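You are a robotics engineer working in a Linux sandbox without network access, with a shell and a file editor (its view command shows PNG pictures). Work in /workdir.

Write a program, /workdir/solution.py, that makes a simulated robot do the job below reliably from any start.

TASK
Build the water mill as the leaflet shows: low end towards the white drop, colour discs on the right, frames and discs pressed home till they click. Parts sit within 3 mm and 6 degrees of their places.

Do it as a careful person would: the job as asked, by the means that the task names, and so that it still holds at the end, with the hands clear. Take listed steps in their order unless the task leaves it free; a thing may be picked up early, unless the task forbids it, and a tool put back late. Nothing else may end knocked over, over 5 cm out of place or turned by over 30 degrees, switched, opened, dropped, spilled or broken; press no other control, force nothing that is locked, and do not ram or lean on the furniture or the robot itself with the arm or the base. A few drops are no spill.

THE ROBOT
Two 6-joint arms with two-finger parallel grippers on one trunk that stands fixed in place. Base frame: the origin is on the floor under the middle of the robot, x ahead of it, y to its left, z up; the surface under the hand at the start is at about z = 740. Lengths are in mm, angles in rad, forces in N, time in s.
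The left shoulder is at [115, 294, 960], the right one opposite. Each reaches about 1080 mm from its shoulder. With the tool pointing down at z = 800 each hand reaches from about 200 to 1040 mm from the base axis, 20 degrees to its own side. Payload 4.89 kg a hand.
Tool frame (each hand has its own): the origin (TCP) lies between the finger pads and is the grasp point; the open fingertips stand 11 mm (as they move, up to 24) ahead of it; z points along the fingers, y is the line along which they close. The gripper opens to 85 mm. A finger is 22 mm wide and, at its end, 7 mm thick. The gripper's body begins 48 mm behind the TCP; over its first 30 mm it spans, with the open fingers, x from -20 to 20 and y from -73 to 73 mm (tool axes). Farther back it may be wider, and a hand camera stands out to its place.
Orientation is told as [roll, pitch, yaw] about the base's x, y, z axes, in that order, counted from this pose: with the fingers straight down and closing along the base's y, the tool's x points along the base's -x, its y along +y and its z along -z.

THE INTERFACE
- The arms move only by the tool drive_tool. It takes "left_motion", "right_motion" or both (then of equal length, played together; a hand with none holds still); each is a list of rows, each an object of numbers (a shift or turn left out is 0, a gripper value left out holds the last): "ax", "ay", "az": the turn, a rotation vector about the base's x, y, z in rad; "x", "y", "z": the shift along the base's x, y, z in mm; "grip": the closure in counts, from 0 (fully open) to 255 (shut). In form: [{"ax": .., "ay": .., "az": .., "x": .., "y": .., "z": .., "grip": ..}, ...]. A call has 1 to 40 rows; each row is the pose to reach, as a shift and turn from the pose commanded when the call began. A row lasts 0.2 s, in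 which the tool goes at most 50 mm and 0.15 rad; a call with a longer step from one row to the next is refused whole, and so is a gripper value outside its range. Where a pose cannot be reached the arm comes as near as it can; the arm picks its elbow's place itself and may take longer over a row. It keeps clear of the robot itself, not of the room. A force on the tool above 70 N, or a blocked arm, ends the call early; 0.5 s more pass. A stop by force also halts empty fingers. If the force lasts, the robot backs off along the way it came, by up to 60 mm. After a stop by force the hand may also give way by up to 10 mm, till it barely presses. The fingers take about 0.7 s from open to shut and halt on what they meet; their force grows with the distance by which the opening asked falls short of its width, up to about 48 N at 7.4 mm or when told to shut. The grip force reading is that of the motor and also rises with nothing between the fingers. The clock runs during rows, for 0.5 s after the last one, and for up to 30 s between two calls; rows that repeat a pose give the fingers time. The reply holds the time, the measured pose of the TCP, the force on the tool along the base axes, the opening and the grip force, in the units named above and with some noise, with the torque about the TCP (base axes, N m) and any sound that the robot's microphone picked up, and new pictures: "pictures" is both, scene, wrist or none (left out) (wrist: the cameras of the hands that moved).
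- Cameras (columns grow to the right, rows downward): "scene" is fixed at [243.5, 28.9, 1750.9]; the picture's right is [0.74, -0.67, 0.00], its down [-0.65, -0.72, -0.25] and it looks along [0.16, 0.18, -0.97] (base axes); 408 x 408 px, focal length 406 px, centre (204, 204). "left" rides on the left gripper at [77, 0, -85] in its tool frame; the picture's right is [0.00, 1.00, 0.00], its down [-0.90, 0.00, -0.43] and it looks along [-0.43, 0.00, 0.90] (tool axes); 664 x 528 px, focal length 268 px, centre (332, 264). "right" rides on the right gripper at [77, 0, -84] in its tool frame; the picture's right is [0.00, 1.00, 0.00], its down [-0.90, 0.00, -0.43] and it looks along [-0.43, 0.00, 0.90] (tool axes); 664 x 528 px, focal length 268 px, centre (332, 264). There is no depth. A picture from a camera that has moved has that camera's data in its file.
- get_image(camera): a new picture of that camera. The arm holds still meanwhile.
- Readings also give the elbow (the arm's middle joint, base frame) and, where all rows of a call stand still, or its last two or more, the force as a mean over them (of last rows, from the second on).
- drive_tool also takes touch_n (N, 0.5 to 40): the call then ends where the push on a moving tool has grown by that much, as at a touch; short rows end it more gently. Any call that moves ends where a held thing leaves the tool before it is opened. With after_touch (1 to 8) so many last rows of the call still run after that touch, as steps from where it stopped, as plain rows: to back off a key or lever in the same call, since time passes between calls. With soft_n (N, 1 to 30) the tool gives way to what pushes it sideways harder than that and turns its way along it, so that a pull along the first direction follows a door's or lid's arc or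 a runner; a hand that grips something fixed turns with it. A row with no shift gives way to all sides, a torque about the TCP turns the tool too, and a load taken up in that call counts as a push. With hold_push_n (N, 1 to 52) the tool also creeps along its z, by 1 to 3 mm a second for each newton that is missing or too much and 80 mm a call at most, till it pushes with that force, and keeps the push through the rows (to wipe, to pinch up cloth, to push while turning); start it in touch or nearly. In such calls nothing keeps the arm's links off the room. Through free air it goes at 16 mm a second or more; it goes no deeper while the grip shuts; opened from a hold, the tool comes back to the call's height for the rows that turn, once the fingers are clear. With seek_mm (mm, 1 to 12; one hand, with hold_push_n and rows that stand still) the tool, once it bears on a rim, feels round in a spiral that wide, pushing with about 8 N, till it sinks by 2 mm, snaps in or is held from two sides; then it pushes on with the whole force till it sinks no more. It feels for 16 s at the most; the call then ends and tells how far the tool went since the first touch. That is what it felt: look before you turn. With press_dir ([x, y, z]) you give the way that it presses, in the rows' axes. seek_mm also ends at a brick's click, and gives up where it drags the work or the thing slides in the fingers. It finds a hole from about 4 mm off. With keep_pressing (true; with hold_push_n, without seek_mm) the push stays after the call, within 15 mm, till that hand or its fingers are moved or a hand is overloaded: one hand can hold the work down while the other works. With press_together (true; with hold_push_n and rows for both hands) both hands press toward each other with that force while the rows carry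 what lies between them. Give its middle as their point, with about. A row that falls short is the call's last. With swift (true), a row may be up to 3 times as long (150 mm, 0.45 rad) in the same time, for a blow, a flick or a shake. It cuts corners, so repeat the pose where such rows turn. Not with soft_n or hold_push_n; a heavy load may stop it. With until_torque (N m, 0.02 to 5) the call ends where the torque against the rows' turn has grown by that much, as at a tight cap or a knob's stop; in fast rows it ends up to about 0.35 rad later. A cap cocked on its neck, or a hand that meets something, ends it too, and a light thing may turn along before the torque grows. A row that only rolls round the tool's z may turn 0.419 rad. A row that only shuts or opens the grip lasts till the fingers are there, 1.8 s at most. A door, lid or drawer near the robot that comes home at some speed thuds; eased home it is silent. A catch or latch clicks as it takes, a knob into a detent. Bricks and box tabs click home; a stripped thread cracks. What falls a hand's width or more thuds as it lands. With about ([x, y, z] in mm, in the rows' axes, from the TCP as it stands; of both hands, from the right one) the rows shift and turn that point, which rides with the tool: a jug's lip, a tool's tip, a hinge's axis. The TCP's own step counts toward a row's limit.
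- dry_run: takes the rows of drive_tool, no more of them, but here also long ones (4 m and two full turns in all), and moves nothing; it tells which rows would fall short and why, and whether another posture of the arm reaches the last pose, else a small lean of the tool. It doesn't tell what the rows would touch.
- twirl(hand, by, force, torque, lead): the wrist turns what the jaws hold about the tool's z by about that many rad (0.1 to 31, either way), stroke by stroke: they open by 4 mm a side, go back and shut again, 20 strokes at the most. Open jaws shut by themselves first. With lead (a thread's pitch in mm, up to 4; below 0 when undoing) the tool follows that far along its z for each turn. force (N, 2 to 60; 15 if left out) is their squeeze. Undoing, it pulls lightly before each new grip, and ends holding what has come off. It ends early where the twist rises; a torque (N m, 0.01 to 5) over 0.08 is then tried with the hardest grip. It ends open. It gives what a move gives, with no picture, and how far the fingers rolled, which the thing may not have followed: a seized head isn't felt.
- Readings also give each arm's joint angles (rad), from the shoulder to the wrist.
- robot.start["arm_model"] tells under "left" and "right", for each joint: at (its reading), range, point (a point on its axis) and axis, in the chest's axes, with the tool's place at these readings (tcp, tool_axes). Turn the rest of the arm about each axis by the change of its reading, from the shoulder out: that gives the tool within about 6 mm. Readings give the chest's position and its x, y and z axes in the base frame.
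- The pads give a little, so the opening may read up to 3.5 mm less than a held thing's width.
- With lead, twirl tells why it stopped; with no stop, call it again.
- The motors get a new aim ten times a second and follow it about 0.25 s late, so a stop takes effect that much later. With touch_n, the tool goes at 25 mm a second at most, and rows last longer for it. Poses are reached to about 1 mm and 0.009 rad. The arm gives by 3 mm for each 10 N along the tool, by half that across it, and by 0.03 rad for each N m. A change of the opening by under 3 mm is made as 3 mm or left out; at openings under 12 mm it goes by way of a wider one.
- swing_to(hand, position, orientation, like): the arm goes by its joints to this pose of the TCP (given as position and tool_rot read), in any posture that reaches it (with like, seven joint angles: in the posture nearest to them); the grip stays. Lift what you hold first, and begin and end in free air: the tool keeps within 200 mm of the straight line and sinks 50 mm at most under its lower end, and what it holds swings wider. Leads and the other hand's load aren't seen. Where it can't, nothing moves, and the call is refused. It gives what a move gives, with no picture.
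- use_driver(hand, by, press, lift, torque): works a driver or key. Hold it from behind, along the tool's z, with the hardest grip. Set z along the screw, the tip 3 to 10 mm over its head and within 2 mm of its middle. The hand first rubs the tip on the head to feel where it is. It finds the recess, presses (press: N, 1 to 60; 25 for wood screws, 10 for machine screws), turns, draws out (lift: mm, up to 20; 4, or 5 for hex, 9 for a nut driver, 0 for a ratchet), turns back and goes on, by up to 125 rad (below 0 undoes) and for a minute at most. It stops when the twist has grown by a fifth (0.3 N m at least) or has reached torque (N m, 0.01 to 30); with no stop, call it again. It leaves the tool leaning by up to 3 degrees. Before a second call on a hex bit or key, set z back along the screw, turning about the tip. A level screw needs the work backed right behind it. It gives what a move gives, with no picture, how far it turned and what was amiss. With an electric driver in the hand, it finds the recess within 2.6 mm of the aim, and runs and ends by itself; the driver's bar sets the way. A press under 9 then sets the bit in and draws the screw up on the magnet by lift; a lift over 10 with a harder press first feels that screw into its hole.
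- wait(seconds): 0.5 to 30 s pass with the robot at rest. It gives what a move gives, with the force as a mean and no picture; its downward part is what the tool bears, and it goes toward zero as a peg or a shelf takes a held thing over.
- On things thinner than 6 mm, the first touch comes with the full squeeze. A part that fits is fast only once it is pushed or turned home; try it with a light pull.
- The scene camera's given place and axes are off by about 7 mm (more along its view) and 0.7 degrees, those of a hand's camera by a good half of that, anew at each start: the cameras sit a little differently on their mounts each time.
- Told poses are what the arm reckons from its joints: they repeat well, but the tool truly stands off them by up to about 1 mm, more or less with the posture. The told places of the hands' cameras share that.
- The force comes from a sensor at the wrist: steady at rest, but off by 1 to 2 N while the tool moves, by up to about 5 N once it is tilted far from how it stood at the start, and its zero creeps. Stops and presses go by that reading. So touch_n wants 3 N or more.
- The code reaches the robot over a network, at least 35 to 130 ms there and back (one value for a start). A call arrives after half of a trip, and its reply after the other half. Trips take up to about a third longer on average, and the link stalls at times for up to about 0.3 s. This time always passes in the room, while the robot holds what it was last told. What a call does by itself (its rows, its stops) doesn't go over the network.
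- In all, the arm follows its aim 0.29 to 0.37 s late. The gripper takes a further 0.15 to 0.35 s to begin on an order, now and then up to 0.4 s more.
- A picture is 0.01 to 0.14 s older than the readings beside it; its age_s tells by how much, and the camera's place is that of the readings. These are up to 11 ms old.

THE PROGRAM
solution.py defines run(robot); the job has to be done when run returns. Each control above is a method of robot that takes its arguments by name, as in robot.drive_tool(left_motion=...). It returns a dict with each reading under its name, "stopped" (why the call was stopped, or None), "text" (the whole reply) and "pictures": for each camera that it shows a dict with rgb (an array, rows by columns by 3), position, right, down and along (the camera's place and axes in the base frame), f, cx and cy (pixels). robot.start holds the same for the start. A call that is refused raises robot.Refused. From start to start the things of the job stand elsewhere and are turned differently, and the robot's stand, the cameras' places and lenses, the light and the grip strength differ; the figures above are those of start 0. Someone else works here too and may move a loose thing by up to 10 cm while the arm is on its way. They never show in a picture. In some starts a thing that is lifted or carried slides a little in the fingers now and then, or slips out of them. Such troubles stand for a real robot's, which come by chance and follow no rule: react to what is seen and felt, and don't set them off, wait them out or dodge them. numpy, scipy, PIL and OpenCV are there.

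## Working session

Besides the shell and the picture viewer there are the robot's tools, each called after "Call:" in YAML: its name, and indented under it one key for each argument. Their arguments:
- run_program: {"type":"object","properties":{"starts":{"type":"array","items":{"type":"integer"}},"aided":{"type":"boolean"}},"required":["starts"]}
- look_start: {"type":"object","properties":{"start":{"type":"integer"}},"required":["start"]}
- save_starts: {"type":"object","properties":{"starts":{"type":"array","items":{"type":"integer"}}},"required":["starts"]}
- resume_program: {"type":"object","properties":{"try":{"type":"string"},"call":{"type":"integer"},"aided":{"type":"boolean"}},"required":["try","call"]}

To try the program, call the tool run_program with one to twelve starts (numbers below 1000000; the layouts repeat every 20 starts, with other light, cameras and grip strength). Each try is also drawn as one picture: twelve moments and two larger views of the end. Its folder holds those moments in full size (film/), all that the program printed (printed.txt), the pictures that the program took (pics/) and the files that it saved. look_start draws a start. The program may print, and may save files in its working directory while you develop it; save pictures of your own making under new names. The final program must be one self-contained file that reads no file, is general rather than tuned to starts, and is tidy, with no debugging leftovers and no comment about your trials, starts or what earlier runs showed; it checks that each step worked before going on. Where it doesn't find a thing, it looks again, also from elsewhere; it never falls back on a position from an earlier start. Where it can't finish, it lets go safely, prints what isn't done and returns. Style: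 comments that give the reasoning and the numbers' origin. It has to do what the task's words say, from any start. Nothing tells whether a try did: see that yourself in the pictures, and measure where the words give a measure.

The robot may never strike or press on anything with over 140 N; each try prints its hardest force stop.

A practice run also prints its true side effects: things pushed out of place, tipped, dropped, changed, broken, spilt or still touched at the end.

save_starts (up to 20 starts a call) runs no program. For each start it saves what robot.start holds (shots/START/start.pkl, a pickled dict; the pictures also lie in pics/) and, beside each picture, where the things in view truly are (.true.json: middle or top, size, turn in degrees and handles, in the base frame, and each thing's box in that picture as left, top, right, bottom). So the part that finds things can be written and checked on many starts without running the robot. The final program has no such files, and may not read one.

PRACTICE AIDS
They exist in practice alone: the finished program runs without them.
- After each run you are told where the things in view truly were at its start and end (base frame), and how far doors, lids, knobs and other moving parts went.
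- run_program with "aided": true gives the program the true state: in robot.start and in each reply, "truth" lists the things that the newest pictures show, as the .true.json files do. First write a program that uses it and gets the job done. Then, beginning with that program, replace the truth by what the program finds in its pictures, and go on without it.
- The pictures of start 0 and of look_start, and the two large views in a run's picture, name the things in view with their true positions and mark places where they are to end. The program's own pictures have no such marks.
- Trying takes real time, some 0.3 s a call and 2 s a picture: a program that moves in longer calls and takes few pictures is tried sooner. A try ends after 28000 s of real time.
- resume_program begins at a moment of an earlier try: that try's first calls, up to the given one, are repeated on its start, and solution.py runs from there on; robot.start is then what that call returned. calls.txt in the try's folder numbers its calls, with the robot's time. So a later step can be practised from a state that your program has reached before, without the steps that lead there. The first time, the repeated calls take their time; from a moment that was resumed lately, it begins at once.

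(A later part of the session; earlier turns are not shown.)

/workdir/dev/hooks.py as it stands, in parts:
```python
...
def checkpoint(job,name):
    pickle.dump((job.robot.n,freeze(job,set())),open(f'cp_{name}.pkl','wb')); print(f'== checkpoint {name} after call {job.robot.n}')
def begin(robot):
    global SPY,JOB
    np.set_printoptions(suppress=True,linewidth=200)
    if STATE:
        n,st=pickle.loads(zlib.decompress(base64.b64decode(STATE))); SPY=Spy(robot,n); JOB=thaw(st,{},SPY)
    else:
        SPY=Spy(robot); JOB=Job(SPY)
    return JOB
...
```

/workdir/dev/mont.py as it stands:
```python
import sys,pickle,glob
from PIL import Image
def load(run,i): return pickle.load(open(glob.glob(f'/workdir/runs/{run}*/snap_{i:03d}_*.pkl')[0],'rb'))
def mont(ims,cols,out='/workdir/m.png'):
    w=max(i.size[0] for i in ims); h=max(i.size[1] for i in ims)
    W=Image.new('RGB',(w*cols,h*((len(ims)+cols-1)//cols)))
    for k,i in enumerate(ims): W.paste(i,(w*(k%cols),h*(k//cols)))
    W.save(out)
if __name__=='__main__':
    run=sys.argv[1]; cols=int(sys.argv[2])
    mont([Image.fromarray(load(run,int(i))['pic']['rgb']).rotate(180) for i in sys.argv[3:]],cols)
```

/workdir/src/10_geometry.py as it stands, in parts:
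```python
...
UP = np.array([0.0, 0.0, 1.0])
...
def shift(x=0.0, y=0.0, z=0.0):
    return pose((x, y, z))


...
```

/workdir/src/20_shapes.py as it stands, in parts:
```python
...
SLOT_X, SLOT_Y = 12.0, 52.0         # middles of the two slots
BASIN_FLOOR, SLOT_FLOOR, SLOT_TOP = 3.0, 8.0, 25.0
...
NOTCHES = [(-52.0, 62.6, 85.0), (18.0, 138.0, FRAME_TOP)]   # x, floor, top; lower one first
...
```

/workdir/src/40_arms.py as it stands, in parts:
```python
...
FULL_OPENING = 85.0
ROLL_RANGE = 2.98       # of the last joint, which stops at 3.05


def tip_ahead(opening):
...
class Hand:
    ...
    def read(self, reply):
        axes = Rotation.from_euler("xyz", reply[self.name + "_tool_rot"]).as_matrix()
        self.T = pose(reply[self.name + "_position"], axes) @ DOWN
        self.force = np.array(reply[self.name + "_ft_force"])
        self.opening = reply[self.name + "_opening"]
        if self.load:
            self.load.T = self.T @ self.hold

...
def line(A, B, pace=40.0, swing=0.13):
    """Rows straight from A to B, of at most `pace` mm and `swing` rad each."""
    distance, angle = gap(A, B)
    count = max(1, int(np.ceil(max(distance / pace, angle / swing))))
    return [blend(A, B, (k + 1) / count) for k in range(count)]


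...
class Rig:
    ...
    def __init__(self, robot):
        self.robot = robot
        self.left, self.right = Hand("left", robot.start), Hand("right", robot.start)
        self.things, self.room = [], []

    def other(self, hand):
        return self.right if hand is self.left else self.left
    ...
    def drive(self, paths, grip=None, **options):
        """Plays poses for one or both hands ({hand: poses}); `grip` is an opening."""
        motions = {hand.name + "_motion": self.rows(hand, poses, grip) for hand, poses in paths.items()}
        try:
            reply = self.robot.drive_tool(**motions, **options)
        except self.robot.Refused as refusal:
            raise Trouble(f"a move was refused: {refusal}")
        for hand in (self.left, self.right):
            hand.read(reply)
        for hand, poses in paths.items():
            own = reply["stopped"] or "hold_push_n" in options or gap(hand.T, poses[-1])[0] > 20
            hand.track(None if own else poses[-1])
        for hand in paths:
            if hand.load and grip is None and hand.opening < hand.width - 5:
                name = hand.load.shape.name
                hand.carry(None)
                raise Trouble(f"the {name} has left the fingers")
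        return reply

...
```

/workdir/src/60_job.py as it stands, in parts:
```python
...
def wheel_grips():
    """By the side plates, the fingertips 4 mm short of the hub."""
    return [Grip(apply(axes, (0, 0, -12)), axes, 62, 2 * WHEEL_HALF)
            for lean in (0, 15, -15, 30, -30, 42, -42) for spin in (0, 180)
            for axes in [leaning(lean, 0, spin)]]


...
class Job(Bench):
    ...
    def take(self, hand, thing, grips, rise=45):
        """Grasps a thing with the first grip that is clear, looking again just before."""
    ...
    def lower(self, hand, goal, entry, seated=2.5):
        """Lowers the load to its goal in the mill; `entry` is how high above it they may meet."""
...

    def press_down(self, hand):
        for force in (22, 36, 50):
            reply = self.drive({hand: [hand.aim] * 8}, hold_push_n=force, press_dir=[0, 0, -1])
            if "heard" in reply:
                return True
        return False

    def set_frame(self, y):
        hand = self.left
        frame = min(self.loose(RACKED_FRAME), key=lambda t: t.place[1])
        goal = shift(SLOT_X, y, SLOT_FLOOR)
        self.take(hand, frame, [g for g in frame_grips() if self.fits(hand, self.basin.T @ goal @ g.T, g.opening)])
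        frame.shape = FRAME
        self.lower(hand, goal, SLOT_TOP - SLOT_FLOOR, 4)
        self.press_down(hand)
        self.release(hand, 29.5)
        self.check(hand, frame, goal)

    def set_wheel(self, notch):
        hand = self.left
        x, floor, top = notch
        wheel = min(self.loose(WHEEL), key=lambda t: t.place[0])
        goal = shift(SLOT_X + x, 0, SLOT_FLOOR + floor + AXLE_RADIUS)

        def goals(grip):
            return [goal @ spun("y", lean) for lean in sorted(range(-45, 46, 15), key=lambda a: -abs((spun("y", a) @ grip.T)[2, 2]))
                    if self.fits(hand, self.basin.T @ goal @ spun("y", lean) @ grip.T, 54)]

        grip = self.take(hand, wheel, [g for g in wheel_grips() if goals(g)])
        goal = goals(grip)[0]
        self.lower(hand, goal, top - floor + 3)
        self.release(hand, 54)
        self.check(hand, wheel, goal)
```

```bash
cd /workdir && cat dev/build.py dev/hooks.py dev/lib.py dev/x3.py; ls runs
```

```text
# python3 dev/build.py [exp.py] [checkpoint.pkl] [-v N]   (no arguments: the clean program)
import sys,glob,base64,zlib,pickle
a=sys.argv[1:]; v=1
if '-v' in a: i=a.index('-v'); v=int(a[i+1]); del a[i:i+2]
s=''.join(open(f).read() for f in sorted(glob.glob('/workdir/src/[0-9]*.py'))).rstrip()+'\n'
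if a:
    st=None
    if len(a)>1:
        raw=open(glob.glob(a[1])[0],'rb').read(); st=base64.b64encode(zlib.compress(raw)).decode(); print('resume after call',pickle.loads(raw)[0])
    s+=f'\nVERBOSE={v}\nDRAW={int(v>0)}\nSTATE={st!r}\n'+open('/workdir/dev/hooks.py').read()+open(a[0]).read()
compile(s,'solution.py','exec'); open('/workdir/solution.py','w').write(s)

# ======== development hooks
import pickle, base64, time, zlib
from PIL import Image
SHAPES={k:s for k,s in list(globals().items()) if isinstance(s,Shape)}
def show(T): return f"{T[:3,3].round(1)} {Rotation.from_matrix(T[:3,:3]).as_euler('xyz',True).round(2)}"
class Spy:
    def __init__(s,robot,n=0): s.r=robot; s.start=robot.start; s.Refused=robot.Refused; s.n=n; s.pic=0; s.last=None
    def __getattr__(s,name):
        f=getattr(s.r,name)
        def call(**kw):
            r=f(**kw); s.n+=1
            if name=='dry_run':
                if VERBOSE>1 or 'short' in r['text']: print(f'#{s.n} dry',r['text'][:300])
            elif name=='get_image': print(f'#{s.n} look',kw['camera']); s.last=r
            else:
                s.last=r
                for h in('left','right'):
                    if h+'_motion' in kw or name=='wait' and h=='left':
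                        o={k:v for k,v in kw.items() if 'motion' not in k}; m=kw.get(h+'_motion',[{}])
                        print(f"#{s.n} t{r['t']} {h[0]} {len(m)}r{'' if 'grip' not in m[0] else ' g%d'%m[0]['grip']} {o or ''} p{r[h+'_position']} F{r[h+'_ft_force']} M{r[h+'_wrist_torque']} o{r[h+'_opening']}",(r['stopped'] or '')[:110],{k:v for k,v in r.items() if 'sound' in k or 'hear' in k} or '')
                if VERBOSE>2: print(r['text'])
            return r
        return call
def overlay(view,things,others=(),sc=2):
    im=cv2.resize((255*(view.image/255.)**0.8).astype('uint8'),None,fx=sc,fy=sc,interpolation=cv2.INTER_CUBIC)
    for t in things:
        P,n,c,_,s=visible_edges(view,t,[o for o in dict.fromkeys([*things,*others]) if o is not t]+view.hiders); uv=view.project(apply(t.T,P))
        for p,sl in zip(uv,s):
            q=np.round((p+0.5)*sc-0.5).astype(int); im[q[1]:q[1]+2,q[0]:q[0]+2]=(255,0,255) if sl else (0,255,255)
    return Image.fromarray(im[::-1,::-1].copy())
def freeze(o,memo):
    if isinstance(o,Shape): return ('@shape',[k for k,s in SHAPES.items() if s is o][0])
    if isinstance(o,Spy): return ('@robot',)
    if type(o).__name__ in ('Thing','Hand','Job','Grip'):
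        if id(o) in memo: return ('@ref',id(o))
        memo.add(id(o)); return ('@obj',id(o),type(o).__name__,{k:freeze(v,memo) for k,v in o.__dict__.items()})
    if isinstance(o,list): return [freeze(v,memo) for v in o]
    if isinstance(o,dict): return {k:freeze(v,memo) for k,v in o.items()}
    return o
def thaw(o,memo,robot):
    if isinstance(o,tuple) and o and isinstance(o[0],str) and o[0][0]=='@':
        if o[0]=='@shape': return SHAPES.get(o[1]) or SHAPES[o[1].upper()]
        if o[0]=='@robot': return robot
        if o[0]=='@ref': return memo[o[1]]
        x=memo[o[1]]=object.__new__(globals()[o[2]]); x.__dict__.update({k:thaw(v,memo,robot) for k,v in o[3].items()}); return x
    if isinstance(o,list): return [thaw(v,memo,robot) for v in o]
    if isinstance(o,dict): return {k:thaw(v,memo,robot) for k,v in o.items()}
    return o
def checkpoint(job,name):
    pickle.dump((job.robot.n,freeze(job,set())),open(f'cp_{name}.pkl','wb')); print(f'== checkpoint {name} after call {job.robot.n}')
def begin(robot):
    global SPY,JOB
    np.set_printoptions(suppress=True,linewidth=200)
    if STATE:
        n,st=pickle.loads(zlib.decompress(base64.b64decode(STATE))); SPY=Spy(robot,n); JOB=thaw(st,{},SPY)
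    else:
        SPY=Spy(robot); JOB=Job(SPY)
    return JOB
_fit,_search,_look=fit,search,Rig.look
QUIET=[0]
def search(view,shape,*a,**k):
    QUIET[0]+=1; r=_search(view,shape,*a,**k); QUIET[0]-=1
    print('   search',shape.name,[(round(float(s),2),t.place.round().tolist(),round(heading(t.T))) for s,t in r[:3]]); return r
def fit(views,bodies,others=(),*a,**k):
    r=_fit(views,bodies,others,*a,**k)
    if not QUIET[0]:
        for b in bodies: print(f'   fit {b.things[0].shape.name} sup {b.support:.2f} n {b.count} dx {b.x[:3].round(2)} {np.degrees(b.x[3:]).round(2)} -> {show(b.things[0].T)}')
        if k.get('calibrate'): print('   mount',show(r))
        if DRAW: overlay(views[-1],[t for b in bodies for t in b.things],others).save(f'fit_{SPY.n:03d}.jpg',quality=88)
    return r
def look(self,hand):
    v=_look(self,hand)
    if DRAW: pickle.dump((SPY.last['pictures'][hand.name],hand.name,freeze(self,set()),SPY.last.get('truth')),open(f'view_{SPY.n:03d}.pkl','wb'))
    return v
Rig.look=look
import sys,glob,pickle,json,time
sys.path.insert(0,'/workdir/dev')
exec(''.join(open(f).read() for f in sorted(glob.glob('/workdir/src/[0-9]*.py'))))
from PIL import Image
from mont import load,mont
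def overlay(view,things,sc=2,crop=None,others=()):
    im=cv2.resize((255*(view.image/255.)**0.8).astype('uint8'),None,fx=sc,fy=sc,interpolation=cv2.INTER_CUBIC)
    allp=[]
    for t in things:
        P,n,c,_,s=visible_edges(view,t,[o for o in [*things,*others] if o is not t]+(view.hiders if t.shape.name!='pads' else [])); uv=view.project(apply(t.T,P)); allp.append(uv)
        for p,sl in zip(uv,s):
            q=np.round((p+0.5)*sc-0.5).astype(int); k=1+(sc>1.5); im[q[1]:q[1]+k,q[0]:q[0]+k]=(255,0,255) if sl else (0,255,255)
    if crop and allp:
        a=np.vstack(allp); lo=np.maximum(a.min(0)-crop,0)*sc; hi=(a.max(0)+crop)*sc
        im=im[int(lo[1]):int(hi[1]),int(lo[0]):int(hi[0])]
    return Image.fromarray(im[::-1,::-1].copy())
NAMES={'mill basin':(BASIN,90,740),'side frame':(FRAME,90,749),'paddle wheel':(WHEEL,-93+3,787),'colour disc':(DISC,0,745),'yellow bridge':(BRIDGE,90,745),'orange hopper':(HOPPER,90,748),'hopper strainer':(STRAINER,90,745),'frame tray':(TRAY,90,740),'wheel tray':(TRAY,90,740)}
def true_things(lst):
    out=[]
    for t in lst:
        if t['name'] in NAMES:
            sh,dy,z=NAMES[t['name']]; out.append(Thing(sh,shift(*t['centre'][:2],z)@spun('z',t['yaw']+dy)))
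    return out
def show(T): return f"{T[:3,3].round(1)} {Rotation.from_matrix(T[:3,:3]).as_euler('xyz',True).round(2)}"
_h=open('/workdir/dev/hooks.py').read()
SHAPES={k:s for k,s in list(globals().items()) if isinstance(s,Shape)}
class Spy: pass
exec(_h[_h.index('def freeze'):_h.index('def checkpoint')])
def runpath(run,st=None): return glob.glob(f'/workdir/runs/{int(run):03d}_start*')[0]
def getview(run,n):
    pic,name,st,truth=pickle.load(open(f'{runpath(run)}/view_{n:03d}.pkl','rb')); j=thaw(st,{},None); h=getattr(j,name)
    v=View(pic,h.cast,h.mount); v.hiders=[j.left.fingers(),j.right.fingers()]; v.pads=h.pads(); return v,j,h
def getcp(run,name): return thaw(pickle.load(open(f'{runpath(run)}/cp_{name}.pkl','rb'))[1],{},None)
np.set_printoptions(suppress=True,linewidth=200)
def run(robot):
    j=begin(robot); h=j.left
    j.survey()
    for t in j.things: print(t.shape.name,show(t.T))
    checkpoint(j,'surveyed')
    j.set_frame(SLOT_Y); checkpoint(j,'f1')
    j.set_frame(-SLOT_Y); checkpoint(j,'f2')
    j.set_wheel(NOTCHES[0]); checkpoint(j,'w1')
    j.set_wheel(NOTCHES[1]); checkpoint(j,'w2')
002_start0
003_start0
004_start0
005_start0
006_start0
007_start0
008_start0
009_start0
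```

```bash
cd /workdir && ls runs/009_start0 runs/009_start0/pics | head -80; cut -c1-260 runs/009_start0/printed.txt | tail -60
```

```text
runs/009_start0:
calls.txt
cp_surveyed.pkl
film
film.png
fit_014.jpg
fit_017.jpg
fit_024.jpg
fit_026.jpg
pics
printed.txt
solution.py
view_005.pkl
view_008.pkl
view_011.pkl
view_014.pkl
view_017.pkl
view_024.pkl
view_026.pkl

runs/009_start0/pics:
000_left.json
000_left.png
000_right.json
000_right.png
000_scene.json
000_scene.png
006_left.json
006_left.png
010_left.json
010_left.png
013_left.json
013_left.png
017_left.json
017_left.png
021_left.json
021_left.png
030_left.json
030_left.png
032_left.json
032_left.png
   search wheel [(0.83, [607.0, -96.0, 786.0], 0), (0.71, [607.0, -96.0, 786.0], 180)]
   search strainer [(0.96, [411.0, -158.0, 745.0], 2), (0.96, [411.0, -158.0, 745.0], 2), (0.96, [411.0, -158.0, 745.0], -178)]
   fit hopper sup 1.00 n 122 dx [ 0.29 -0.39 -0.51] [0.04 0.07 0.  ] -> [410.  -28.8 747.5] [ 0.04  0.07 -0.63]
   fit wheel sup 0.82 n 210 dx [ 0.33 -0.42 -0.4 ] [ 0.11 -0.   -0.03] -> [507.2 -95.3 786.6] [ 0.11 -0.   -0.34]
   fit wheel sup 0.85 n 222 dx [ 0.6  -0.6  -0.32] [ 0.09 -0.    0.01] -> [607.6 -96.3 786.7] [ 0.09 -0.   -0.07]
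   fit strainer sup 0.96 n 80 dx [ 0.58 -1.65  0.05] [-0.08  0.01  0.03] -> [ 412.1 -159.8  745.1] [-0.08  0.01  2.27]
basin [512.6 165.7 739.8] [ 0.04 -0.12 -0.72]
tray [486.4 422.5 741.2] [0.14 0.03 3.75]
frame [533.5 466.1 748.8] [ 0.01 -0.11  3.56]
frame [529.9 522.5 748.7] [-0.   -0.07  3.9 ]
bridge [538.  367.  745.1] [-0.06 -0.11 93.67]
disc [390.8 476.7 745. ] [ 0.01  0.   -0.65]
disc [396.9 376.5 745. ] [ 0.01 -0.   -5.33]
tray [515.2 -94.8 740.4] [ 0.04 -0.15 -0.51]
hopper [410.  -28.8 747.5] [ 0.04  0.07 -0.63]
wheel [507.2 -95.3 786.6] [ 0.11 -0.   -0.34]
wheel [607.6 -96.3 786.7] [ 0.09 -0.   -0.07]
strainer [ 412.1 -159.8  745.1] [-0.08  0.01  2.27]
== checkpoint surveyed after call 14
#16 t26.4 l 7r g166  p[531.9, 455.6, 968.5] F[0.4, 0.7, 0.3] M[-0.1, 0.03, 0.01] o29.2  
#17 look left
   fit frame sup 0.96 n 217 dx [ 0.49 -0.29 -0.18] [-0.08 -0.17  0.1 ] -> [534.  465.9 748.8] [-0.08 -0.17  3.67]
#18 t27.9 l 2r  p[532.1, 455.3, 959.2] F[1.1, 1.3, 1.2] M[-0.22, 0.12, 0.07] o29.2  
#19 t30.3 l 8r {'touch_n': 8} p[532.5, 455.6, 924.3] F[0.2, 1.1, 2.4] M[-0.2, 0.05, 0.06] o29.2  
#20 t32.0 l 2r g255  p[532.4, 455.4, 924.0] F[0.4, 1.1, 3.0] M[-0.21, 0.04, 0.05] o26.4  
#21 t33.8 l 5r  p[532.5, 455.9, 948.9] F[1.3, 1.2, -0.8] M[-0.15, 0.16, 0.08] o26.4  
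#23 t37.7 l 15r  p[523.2, 206.7, 959.7] F[0.5, 1.1, -0.1] M[-0.2, 0.06, 0.03] o26.4  
#24 look left
   fit frame sup 0.96 n 250 dx [ 0.15  0.17 -0.2 ] [-0.15  0.   -0.1 ] -> [524.4 216.8 784.6] [-0.09  0.13 -0.39]
   fit basin sup 0.97 n 195 dx [ 0.56 -0.19 -0.18] [ 0.02 -0.04 -0.11] -> [513.1 165.5 739.8] [ 0.02 -0.04 -0.83]
#25 t39.3 l 2r  p[524.2, 206.8, 944.6] F[1.2, 1.2, 0.3] M[-0.22, 0.14, 0.08] o26.4  
#26 look left
   fit frame sup 0.97 n 251 dx [-0.24 -0.11  0.24] [ 0.06  0.02 -0.  ] -> [526.6 218.2 769.5] [ 0.24 -0.19 -0.93]
   fit basin sup 0.97 n 193 dx [-0.18  0.16 -0.16] [-0.01 -0.08  0.03] -> [513.  165.7 739.8] [-0.01 -0.08 -0.81]
#27 t40.8 l 2r  p[524.2, 207.2, 942.2] F[1.0, 1.5, 0.4] M[-0.28, 0.12, 0.07] o26.4  
#28 t45.1 l 19r {'touch_n': 5} p[523.9, 206.6, 923.9] F[1.1, 0.7, 2.4] M[-0.16, 0.16, 0.08] o26.4 stopped in row 19 (left hand): the force on the tool changed by as much as was asked; the commanded pose now l 
   height 0.9579498321197661 [0.60412005 0.86817625 0.95736101]
#29 t47.5 l 8r {'hold_push_n': 22, 'press_dir': [0, 0, -1]} p[524.2, 206.8, 922.9] F[-2.8, 4.2, 19.4] M[0.01, 0.23, 0.1] o26.4  {'heard': 'snap'}
#30 t49.5 l 2r g166  p[524.1, 206.8, 922.9] F[1.2, 1.2, 0.7] M[-0.21, 0.14, 0.07] o29.2  
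#31 t51.2 l 5r  p[523.5, 207.5, 960.4] F[0.6, 1.4, 0.3] M[-0.2, 0.05, 0.03] o29.2  
Traceback (most recent call last):
  File "solution.py", line 1402, in run
    j.set_frame(SLOT_Y); checkpoint(j,'f1')
    ~~~~~~~~~~~^^^^^^^^
  File "solution.py", line 1299, in set_frame
    self.release(hand, 29.5)
    ~~~~~~~~~~~~^^^^^^^^^^^^
  File "solution.py", line 1272, in release
    self.slide(hand, shift(*way) @ hand.aim, 12)
    ~~~~~~~~~~^^^^^^^^^^^^^^^^^^^^^^^^^^^^^^^^^^
  File "solution.py", line 885, in slide
    self.follow(hand, line(hand.aim, goal, pace) + [goal])
    ~~~~~~~~~~~^^^^^^^^^^^^^^^^^^^^^^^^^^^^^^^^^^^^^^^^^^^
  File "solution.py", line 881, in follow
    raise Trouble(f"the {hand.name} hand fell short: {reply['stopped'] or 'out of reach'}")
<run_path>.Trouble: the left hand fell short: out of reach
```

View /workdir/start0/pics/000_scene.png

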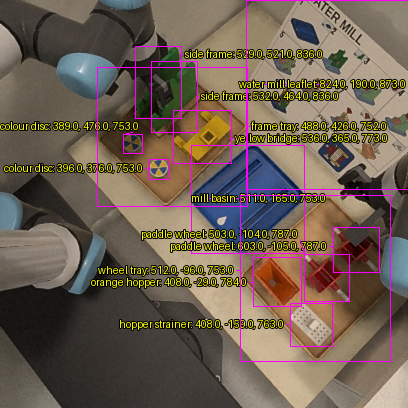

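```bash
cd /workdir && tail -12 runs/009_start0/calls.txt | cut -c1-600; cat dev/x2.py; cut -c1-330 runs/008_start0/printed.txt | tail -30
```

```text
20 32.0 s drive_tool
21 33.8 s drive_tool
22 34.0 s dry_run
23 37.7 s drive_tool
24 37.9 s get_image
25 39.3 s drive_tool
26 39.4 s get_image
27 40.8 s drive_tool
28 45.1 s drive_tool
29 47.5 s drive_tool
30 49.5 s drive_tool
31 51.2 s drive_tool
def run(robot):
    j=begin(robot); h=j.left; f=h.load
    goal=lambda: j.in_mill(SLOT_X,SLOT_Y,SLOT_FLOOR)@inv(h.hold)
    rel=lambda: print('   rel',show(inv(j.in_mill(SLOT_X,SLOT_Y,SLOT_FLOOR))@f.T))
    A=h.aim
    for k in range(1,9):
        r=j.drive({h:[shift(z=-2*k)@A]*2}); rel(); print('   ',[l for l in r['text'].split('\n') if 'sound' in l or 'click' in l or 'hear' in l],[k for k in r if 'left' not in k and 'right' not in k])
        if abs(h.force[2])>45: break
    j.measure(h); rel()
    j.drive({h:[A]*2}); rel()
    j.grip(h,30.4); h.carry(None)
    j.slide(h,shift(z=40)@h.aim)
    v=j.look(h); fit([v],[resting([j.basin]),Body([f],f.T,(3,3,3,.03,.03,.03))]); rel()
    checkpoint(j,'in')
   rel [0.2 0.7 5.2] [ 0.53 -0.32  0.44]
    ['heard: snap'] ['stopped', 'text', 't', 'chest position', 'chest axes', 'heard', 'pictures']
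#39 t54.4 l 2r  p[524.3, 195.9, 917.6] F[-3.1, 4.3, 20.5] M[0.0, 0.04, 0.14] o26.4  
   rel [0.3 1.2 5.2] [ 0.7  -0.36  0.4 ]
    [] ['stopped', 'text', 't', 'chest position', 'chest axes', 'pictures']
#40 t55.6 l 2r  p[524.4, 195.8, 917.5] F[-4.4, 4.7, 25.6] M[0.13, 0.03, 0.14] o26.4  
   rel [0.6 1.7 5.2] [ 0.93 -0.4   0.37]
    [] ['stopped', 'text', 't', 'chest position', 'chest axes', 'pictures']
#41 t56.8 l 2r  p[524.4, 195.7, 917.4] F[-5.6, 5.6, 30.8] M[0.22, 0.04, 0.18] o26.4  
   rel [0.5 2.5 5.2] [ 1.22 -0.4   0.48]
    [] ['stopped', 'text', 't', 'chest position', 'chest axes', 'pictures']
#42 t58.0 l 2r  p[524.4, 195.7, 917.4] F[-6.1, 6.1, 33.7] M[0.25, 0.06, 0.17] o26.4  
   rel [0.8 2.8 5.2] [ 1.33 -0.49  0.41]
    [] ['stopped', 'text', 't', 'chest position', 'chest axes', 'pictures']
#43 t59.1 l 2r  p[524.4, 195.6, 917.3] F[-7.3, 6.7, 38.7] M[0.39, 0.03, 0.19] o26.4  
   rel [0.9 3.4 5.2] [ 1.56 -0.53  0.42]
    [] ['stopped', 'text', 't', 'chest position', 'chest axes', 'pictures']
#44 look left
   fit frame sup 0.89 n 168 dx [-0.74  0.04 -0.09] [-0.31  1.44  0.08] -> [526.9 216.6 748.1] [ 0.12 -0.24 -0.58]
   fit basin sup 0.97 n 172 dx [-0.   -0.51 -0.05] [-0.   -0.04  0.01] -> [513.9 164.7 738.9] [-0.01 -0.32 -1.12]
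   rel [0.  0.2 5.2] [ 0.12 -0.24  0.55]
#45 t60.6 l 2r  p[524.6, 196.0, 917.7] F[1.4, 1.7, -1.6] M[-0.1, -0.09, 0.12] o26.4  
   rel [-0.4 -2.8  5.2] [-1.02 -0.02  0.56]
#46 t62.2 l 2r g164  p[524.6, 196.1, 918.9] F[0.8, 1.0, 0.5] M[-0.14, 0.06, 0.08] o30.4  
#47 t63.6 l 3r  p[524.3, 196.4, 958.5] F[1.2, 1.7, 0.3] M[-0.21, 0.1, 0.1] o30.4  
#48 look left
   fit basin sup 0.96 n 157 dx [ 0.37 -0.09  0.01] [ 0.04  0.03 -0.23] -> [514.3 164.6 738.9] [ 0.03 -0.29 -1.35]
   fit frame sup 0.92 n 209 dx [ 2.05  3.61 -1.07] [ 1.1  -0.62 -0.62] -> [527.3 216.1 748. ] [-0.33 -0.25 -1.26]
   rel [-0.1 -0.2  5.1] [-0.33 -0.25  0.09]
== checkpoint in after call 48
```

```bash
cd /workdir && python3 - <<'E'
import re
p='src/60_job.py'; s=open(p).read()
a=s.index("    def press_down"); b=s.index("    def set_frame")
s=s[:a]+'''    def press(self, hand, way):
        """Presses harder step by step until it clicks, and eases off; tells if it did."""
        start = hand.aim
        for force in (22, 34, 46, 54):
            if self.clicks:
                break
            goal = shift(*way * force / STIFFNESS) @ start
            self.drive({hand: line(hand.aim, goal, 3) + [goal] * 2})
        self.drive({hand: line(hand.aim, start, 6) + [start]})
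        return self.clicks > 0

'''+s[b:]
s=s.replace('''        self.lower(hand, goal, SLOT_TOP - SLOT_FLOOR, 4)
        self.press_down(hand)
''','''        self.clicks = 0
        self.lower(hand, goal, SLOT_TOP - SLOT_FLOOR, 4)
        print("   clicked", self.press(hand, -UP))
''')
open(p,'w').write(s)
p='src/40_arms.py'; s=open(p).read()
s=s.replace('''ROLL_RANGE = 2.98       # of the last joint, which stops at 3.05
''','''ROLL_RANGE = 2.98       # of the last joint, which stops at 3.05
STIFFNESS = 2.5         # N for each mm that the aim lies beyond what the tool rests on
''')
s=s.replace('''        self.things, self.room = [], []

    def other''','''        self.things, self.room, self.clicks = [], [], 0

    def other''')
s=s.replace('''            hand.read(reply)
        for hand, poses in paths.items():
            own = reply["stopped"] or "hold_push_n" in options or gap''','''            hand.read(reply)
        self.clicks += any(sound in str(reply.get("heard")) for sound in ("snap", "click"))
        for hand, poses in paths.items():
            own = reply["stopped"] or gap''')
open(p,'w').write(s)
E
cat > dev/x3.py <<'E'
def run(robot):
    j=begin(robot); h=j.left; j.clicks=0
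    j.set_frame(SLOT_Y); checkpoint(j,'f1')
    j.set_frame(-SLOT_Y); checkpoint(j,'f2')
    j.set_wheel(NOTCHES[0]); checkpoint(j,'w1')
    j.set_wheel(NOTCHES[1]); checkpoint(j,'w2')
E
python3 dev/build.py dev/x3.py 'runs/009*/cp_surveyed.pkl'
```

```text
resume after call 14
```

Call:
resume_program:
  try: "009_start0"
  call: 14

```text
start 0: the program crashed; ended at 88 s after 47 calls; force stops 0; side effects: mill wheel2 is still touched; picture: runs/010_start0/film.png
truly, at the start (base frame, mm): mill basin middle [511.0, 165.0, 753.0], turned -91.0 degrees; paddle wheel middle [603.0, -105.0, 787.0], turned 93.0 degrees; paddle wheel middle [503.0, -104.0, 787.0], turned 93.0 degrees; yellow bridge middle [536.0, 365.0, 773.0], turned 4.0 degrees; orange hopper middle [408.0, -29.0, 784.0], turned -91.0 degrees; hopper strainer middle [408.0, -159.0, 763.0], turned -88.0 degrees; side frame middle [529.0, 521.0, 836.0], turned -86.0 degrees; colour disc middle [389.0, 476.0, 753.0], turned -61.0 degrees; side frame middle [532.0, 464.0, 836.0], turned -86.0 degrees; colour disc middle [396.0, 376.0, 753.0], turned -36.0 degrees; frame tray middle [488.0, 426.0, 752.0], turned -86.0 degrees; wheel tray middle [512.0, -96.0, 753.0], turned -91.0 degrees; water mill leaflet middle [824.0, 190.0, 873.0], turned -92.0 degrees
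truly, at the end (base frame, mm): mill basin middle [514.0, 164.0, 753.0], turned -91.0 degrees; paddle wheel middle [603.0, -105.0, 787.0], turned 96.0 degrees; paddle wheel middle [503.0, -104.0, 812.0], turned 50.0 degrees; yellow bridge middle [536.0, 365.0, 773.0], turned 4.0 degrees; orange hopper middle [408.0, -29.0, 784.0], turned -91.0 degrees; hopper strainer middle [408.0, -159.0, 763.0], turned -88.0 degrees; side frame middle [525.0, 112.0, 835.0], turned -91.0 degrees; side frame middle [527.0, 216.0, 835.0], turned -91.0 degrees; wheel tray middle [512.0, -96.0, 753.0], turned -91.0 degrees; mini oven door middle [527.0, -561.0, 1053.0], turned to -0.0 degrees (shut 0.0, open 88.0); water mill leaflet middle [824.0, 190.0, 873.0], turned -92.0 degrees
truly, parts that move: mini oven door turns from 0 (shut) to 88 (open) degrees: -0 at the start, -0 to -0 on the way, -0 at the end
.26, 0.07, 0.04] o26.4  
#46 look left
   fit frame sup 0.94 n 243 dx [0.44 0.36 0.03] [ 0.   -0.06  0.1 ] -> [524.3 113.9 770.1] [ 0.25 -0.03 -1.3 ]
   fit basin sup 0.95 n 364 dx [ 0.16 -0.1  -0.32] [-0.04 -0.23 -0.08] -> [514.1 165.7 739.7] [-0.04 -0.23 -1.26]
#47 t63.8 l 2r  p[522.3, 103.1, 942.1] F[1.0, 1.6, -0.1] M[-0.25, 0.12, 0.09] o26.4  
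#48 t68.2 l 19r {'touch_n': 5} p[522.6, 103.3, 923.7] F[0.4, 1.8, 1.2] M[-0.31, 0.06, 0.03] o26.4 stopped in row 19 (left hand): the force on the tool changed by as much as was asked; the commanded pose now l 
   height 1.1575388437272522 [ 0.21070355 -0.17868957  1.15657767]
#49 t69.9 l 5r  p[523.0, 102.0, 923.1] F[-1.6, 2.7, 20.5] M[-0.12, 0.24, 0.05] o26.4  
#50 t71.5 l 4r  p[522.8, 102.6, 922.4] F[-2.7, 5.5, 30.7] M[-0.09, 0.21, 0.08] o26.4  {'heard': 'snap'}
#51 t73.0 l 4r  p[523.0, 103.1, 922.8] F[0.8, 2.2, -1.2] M[-0.21, -0.11, 0.07] o26.4  
   clicked True
#52 t74.4 l 2r g166  p[523.0, 103.2, 923.7] F[0.9, 1.0, 0.4] M[-0.15, 0.07, 0.04] o30.4  
#53 t76.2 l 5r  p[523.0, 103.4, 968.2] F[0.9, 2.0, 0.2] M[-0.26, 0.11, 0.04] o30.4  
#54 look left
   fit frame sup 0.97 n 218 dx [ 2.65 -0.14  0.07] [ 0.21 -0.11  0.49] -> [527.6 113.2 747.8] [ 0.16 -0.34 -0.77]
   fit basin sup 0.92 n 366 dx [ 1.96 -0.62 -0.18] [-0.04 -0.28  0.44] -> [516.  165.  739.8] [-0.04 -0.28 -0.83]
   check [ 0.3  0.4 -0.1] [ 0.2  -0.06  0.06]
== checkpoint f2 after call 54
#56 t80.3 l 13r g69  p[507.2, -95.9, 865.8] F[0.5, 0.5, -0.2] M[-0.08, 0.08, 0.01] o62.4  
#57 look left
   fit wheel sup 0.87 n 188 dx [-1.43 -0.04 -1.07] [ 0.23  0.   -0.24] -> [505.7 -95.4 785.9] [ 0.23  0.   -0.58]
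#58 t81.7 l 2r  p[505.4, -95.2, 855.2] F[-0.5, 1.1, 0.8] M[-0.16, -0.06, 0.0] o62.4  
#59 t84.1 l 8r {'touch_n': 8} p[506.1, -96.2, 820.4] F[0.2, 1.1, 0.6] M[-0.17, 0.02, 0.01] o62.4  
#60 t86.5 l 2r g255  p[505.9, -96.1, 820.3] F[-0.2, 0.7, 0.1] M[-0.12, -0.02, 0.01] o44.0  
#61 t88.3 l 5r  p[505.7, -96.0, 845.2] F[0.8, 0.1, -1.3] M[-0.02, 0.12, -0.01] o44.0  
Traceback (most recent call last):
  File "solution.py", line 1408, in run
    j.set_wheel(NOTCHES[0]); checkpoint(j,'w1')
    ~~~~~~~~~~~^^^^^^^^^^^^
  File "solution.py", line 1320, in set_wheel
    goal = goals(grip)[0]
           ~~~~~~~~~~~^^^
IndexError: list index out of range
```

View /workdir/runs/010_start0/film.png

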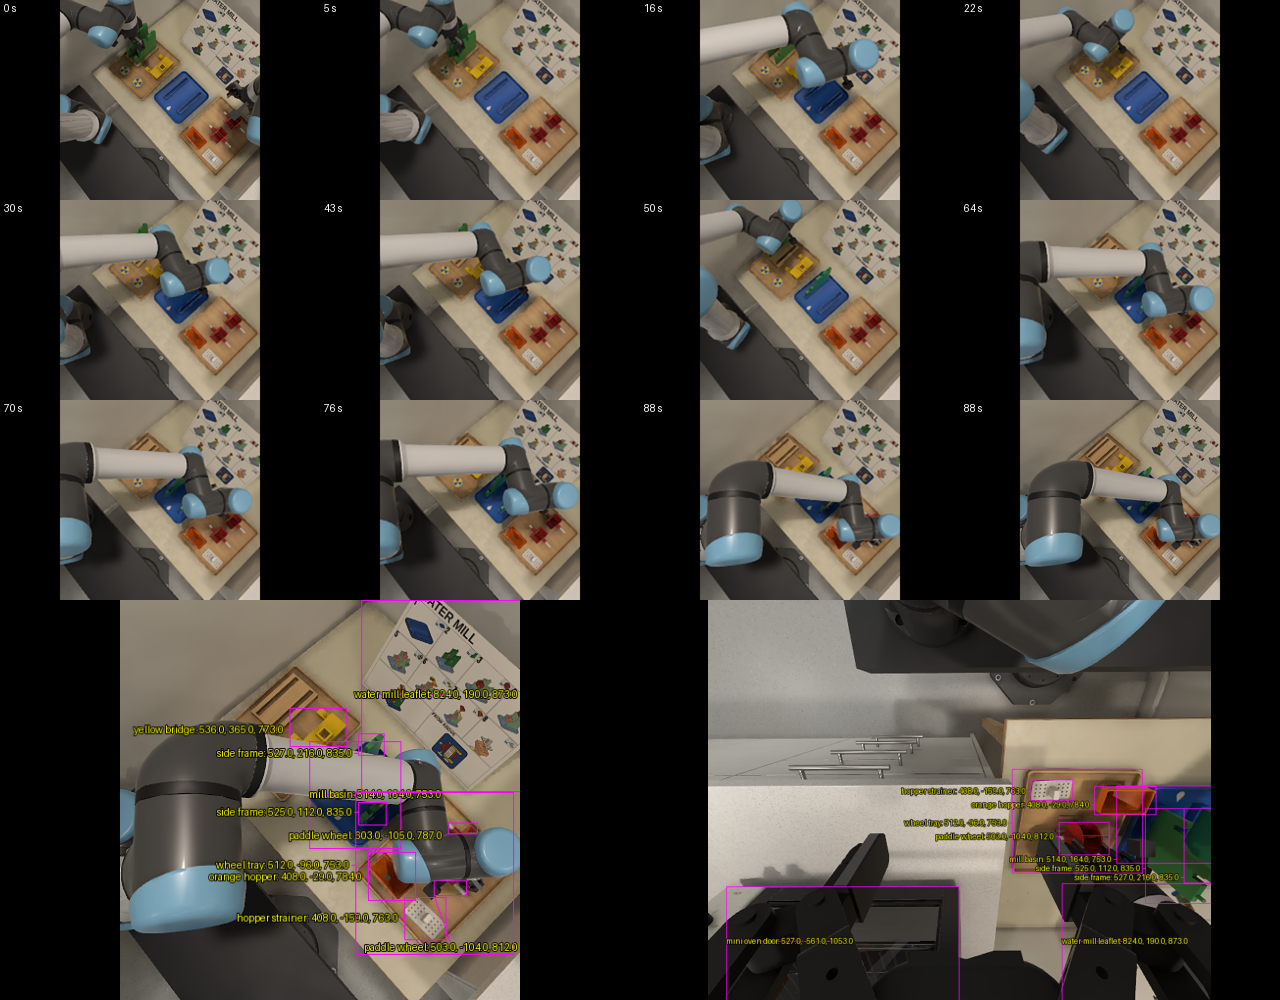

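View /workdir/runs/010_start0/fit_057.jpg

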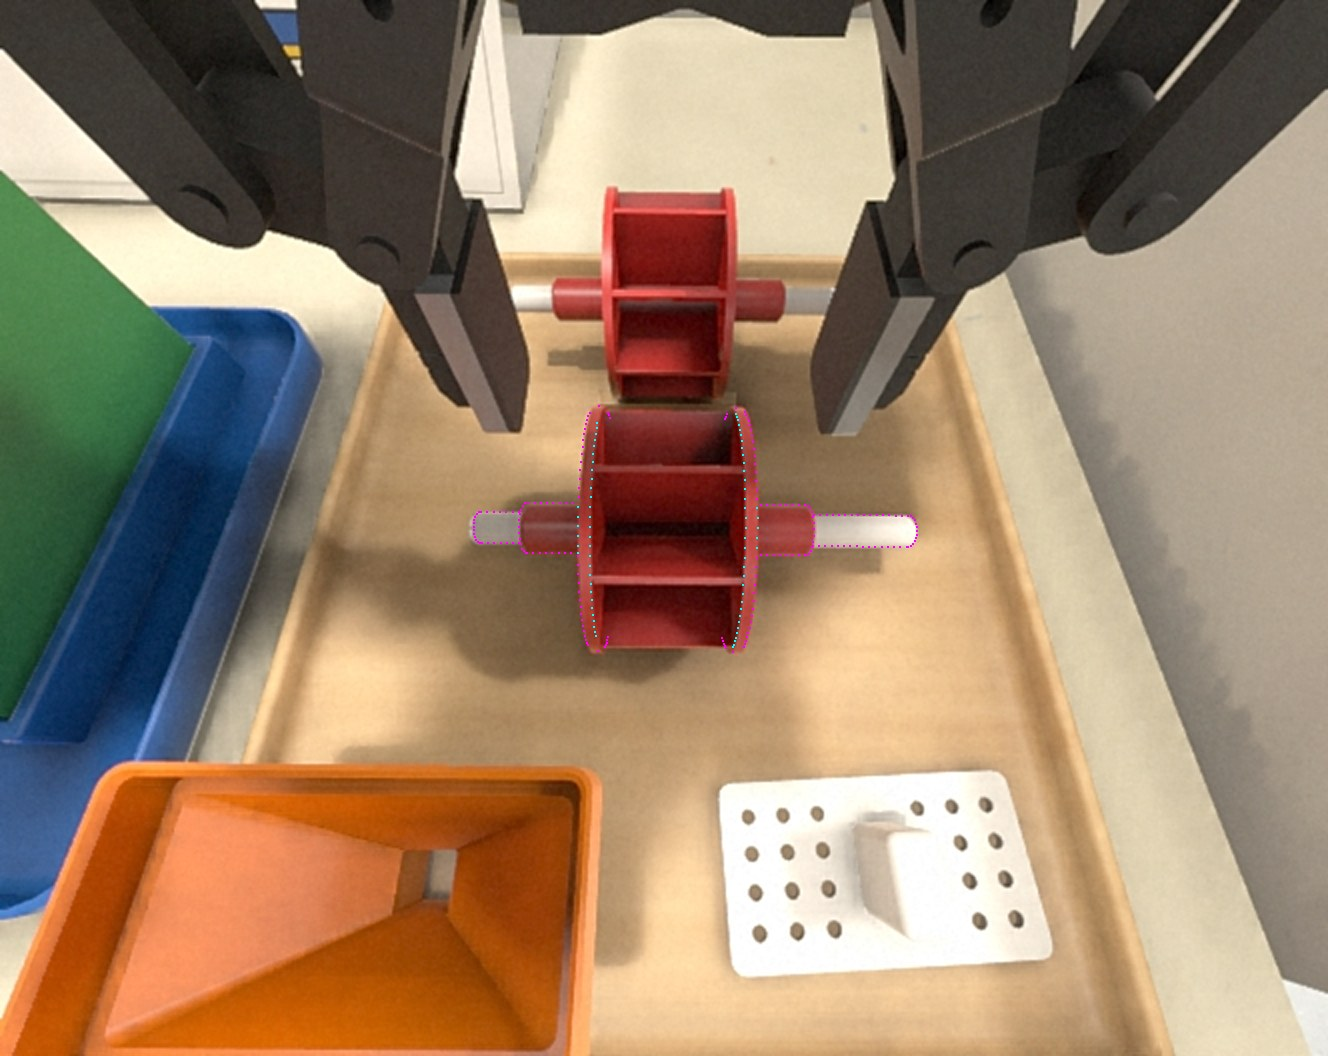

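```bash
cd /workdir && python3 - <<'E'
p='src/60_job.py'; s=open(p).read()
s=s.replace('''        grip = self.take(hand, wheel, [g for g in wheel_grips() if goals(g)])
        goal = goals(grip)[0]
''','''        ways = {g: goals(g) for g in wheel_grips()}
        goal = ways[self.take(hand, wheel, [g for g in ways if ways[g]])][0]
''')
open(p,'w').write(s)
E
cat > dev/x3.py <<'E'
def run(robot):
    j=begin(robot); h=j.left; j.clicks=0
    j.set_wheel(NOTCHES[0]); checkpoint(j,'w1')
    j.set_wheel(NOTCHES[1]); checkpoint(j,'w2')
E
python3 dev/build.py dev/x3.py 'runs/010*/cp_f2.pkl'
```

```text
resume after call 54
```

Call:
resume_program:
  try: "010_start0"
  call: 54

```text
start 0: the program ran to its end; ended at 136 s after 34 calls; force stops 0; side effects: none; picture: runs/011_start0/film.png
truly, at the start (base frame, mm): mill basin middle [511.0, 165.0, 753.0], turned -91.0 degrees; paddle wheel middle [603.0, -105.0, 787.0], turned 93.0 degrees; paddle wheel middle [503.0, -104.0, 787.0], turned 93.0 degrees; yellow bridge middle [536.0, 365.0, 773.0], turned 4.0 degrees; orange hopper middle [408.0, -29.0, 784.0], turned -91.0 degrees; hopper strainer middle [408.0, -159.0, 763.0], turned -88.0 degrees; side frame middle [529.0, 521.0, 836.0], turned -86.0 degrees; colour disc middle [389.0, 476.0, 753.0], turned -61.0 degrees; side frame middle [532.0, 464.0, 836.0], turned -86.0 degrees; colour disc middle [396.0, 376.0, 753.0], turned -36.0 degrees; frame tray middle [488.0, 426.0, 752.0], turned -86.0 degrees; wheel tray middle [512.0, -96.0, 753.0], turned -91.0 degrees; water mill leaflet middle [824.0, 190.0, 873.0], turned -92.0 degrees
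truly, at the end (base frame, mm): mill basin middle [514.0, 164.0, 753.0], turned -91.0 degrees; paddle wheel middle [544.0, 156.0, 891.0], turned -1.0 degrees; paddle wheel middle [473.0, 157.0, 816.0], turned -1.0 degrees; yellow bridge middle [536.0, 365.0, 773.0], turned 4.0 degrees; orange hopper middle [408.0, -29.0, 784.0], turned -91.0 degrees; hopper strainer middle [408.0, -159.0, 763.0], turned -88.0 degrees; side frame middle [525.0, 112.0, 835.0], turned -91.0 degrees; colour disc middle [389.0, 476.0, 753.0], turned -61.0 degrees; side frame middle [527.0, 216.0, 835.0], turned -91.0 degrees; colour disc middle [396.0, 376.0, 753.0], turned -36.0 degrees; mini oven door middle [527.0, -561.0, 1053.0], turned to -0.0 degrees (shut 0.0, open 88.0); water mill leaflet middle [824.0, 190.0, 873.0], turned -92.0 degrees; wheel tray middle [512.0, -96.0, 753.0], turned -91.0 degrees; frame tray middle [488.0, 426.0, 752.0], turned -86.0 degrees
truly, parts that move: mini oven door turns from 0 (shut) to 88 (open) degrees: -0 at the start, -0 to -0 on the way, -0 at the end
05.8 l 5r  p[472.6, 165.6, 895.0] F[0.6, 0.8, -0.5] M[-0.13, 0.07, -0.02] o53.6  
#71 look left
   fit wheel sup 0.86 n 159 dx [-0.45  1.11 -0.49] [ 0.5  -0.09  0.14] -> [475.3 166.2 814.9] [ 0.57 -0.08 -0.48]
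   fit basin sup 0.74 n 391 dx [ 0.15  0.12 -0.07] [ 0.07 -0.18 -0.08] -> [515.9 164.9 739.9] [ 0.07 -0.18 -0.69]
   check [-0.4  0.9 -0.5] [0.49 0.1  0.21]
== checkpoint w1 after call 71
#73 t110.3 l 14r g69  p[607.8, -96.4, 865.7] F[0.8, 0.3, -0.1] M[-0.06, 0.11, -0.01] o61.6  
#74 look left
   fit wheel sup 0.81 n 176 dx [-1.8  -0.52 -1.2 ] [ 0.21  0.   -0.49] -> [605.8 -96.9 785.8] [ 0.21  0.   -0.56]
#75 t111.7 l 2r  p[605.5, -97.5, 854.7] F[0.7, 0.5, 0.0] M[-0.07, 0.1, 0.01] o61.6  
#76 t113.9 l 7r {'touch_n': 8} p[605.6, -97.4, 819.9] F[0.6, 1.1, 0.5] M[-0.17, 0.09, 0.02] o61.6  
#77 t116.3 l 2r g255  p[605.6, -97.2, 820.1] F[0.3, 1.3, 0.6] M[-0.18, 0.08, 0.01] o44.0  
#78 t118.1 l 5r  p[605.7, -97.1, 845.0] F[0.5, 0.6, -0.8] M[-0.09, 0.05, -0.01] o44.0  
#80 t122.8 l 19r  p[545.1, 164.2, 970.4] F[0.0, 1.4, -0.1] M[-0.22, -0.01, 0.01] o44.0  
#81 look left
   fit wheel sup 0.70 n 117 dx [ 0.45 -0.09 -0.08] [-0.26 -0.53 -0.3 ] -> [545.3 164.5 936.2] [ 0.3  -0.76 -0.27]
   fit basin sup 0.79 n 427 dx [-0.24  0.12 -0.43] [ 0.06 -0.08 -0.2 ] -> [515.7 165.  739.6] [ 0.06 -0.08 -0.89]
#82 t124.6 l 2r  p[545.3, 164.2, 954.5] F[0.1, 0.3, 0.2] M[-0.05, 0.0, 0.02] o44.0  
#83 look left
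   fit wheel sup 0.80 n 136 dx [-1.45  0.14 -0.17] [-0.14  2.52 -0.14] -> [545.  164.7 920.5] [ 0.34  2.51 -0.66]
   fit basin sup 0.77 n 421 dx [ 0.15  0.13 -0.54] [ 0.05 -0.06 -0.02] -> [515.8 165.2 739.5] [ 0.05 -0.06 -0.91]
#84 t126.4 l 2r  p[544.5, 163.6, 951.5] F[0.5, 0.7, -1.0] M[-0.1, 0.07, 0.0] o44.0  
#85 t132.3 l 26r {'touch_n': 5} p[544.7, 163.7, 924.5] F[0.5, 0.3, 0.8] M[-0.07, 0.06, 0.01] o44.0 stopped in row 26 (left hand): the force on the tool changed by as much as was asked; the commanded pose now l 
   height 0.014336121410792657 [ 0.39956796 -0.39141931  0.01420928]
#86 t133.9 l 2r g93  p[544.8, 163.8, 924.6] F[1.0, 0.4, 0.3] M[-0.07, 0.13, 0.0] o53.6  
#87 t135.6 l 5r  p[544.7, 164.1, 969.4] F[0.3, 0.3, -0.8] M[-0.04, 0.03, 0.0] o53.6  
#88 look left
   fit wheel sup 0.79 n 139 dx [ 0.45 -0.04 -0.68] [ 0.32 -0.07 -0.32] -> [546.1 164.5 889.8] [ 0.37 -0.13 -1.23]
   fit basin sup 0.75 n 436 dx [-0.09  0.05 -0.33] [ 0.07 -0.06 -0.02] -> [515.7 165.2 739.7] [ 0.07 -0.06 -0.93]
   check [ 0.5  0.  -0.9] [ 0.3  -0.08 -0.3 ]
== checkpoint w2 after call 88
```

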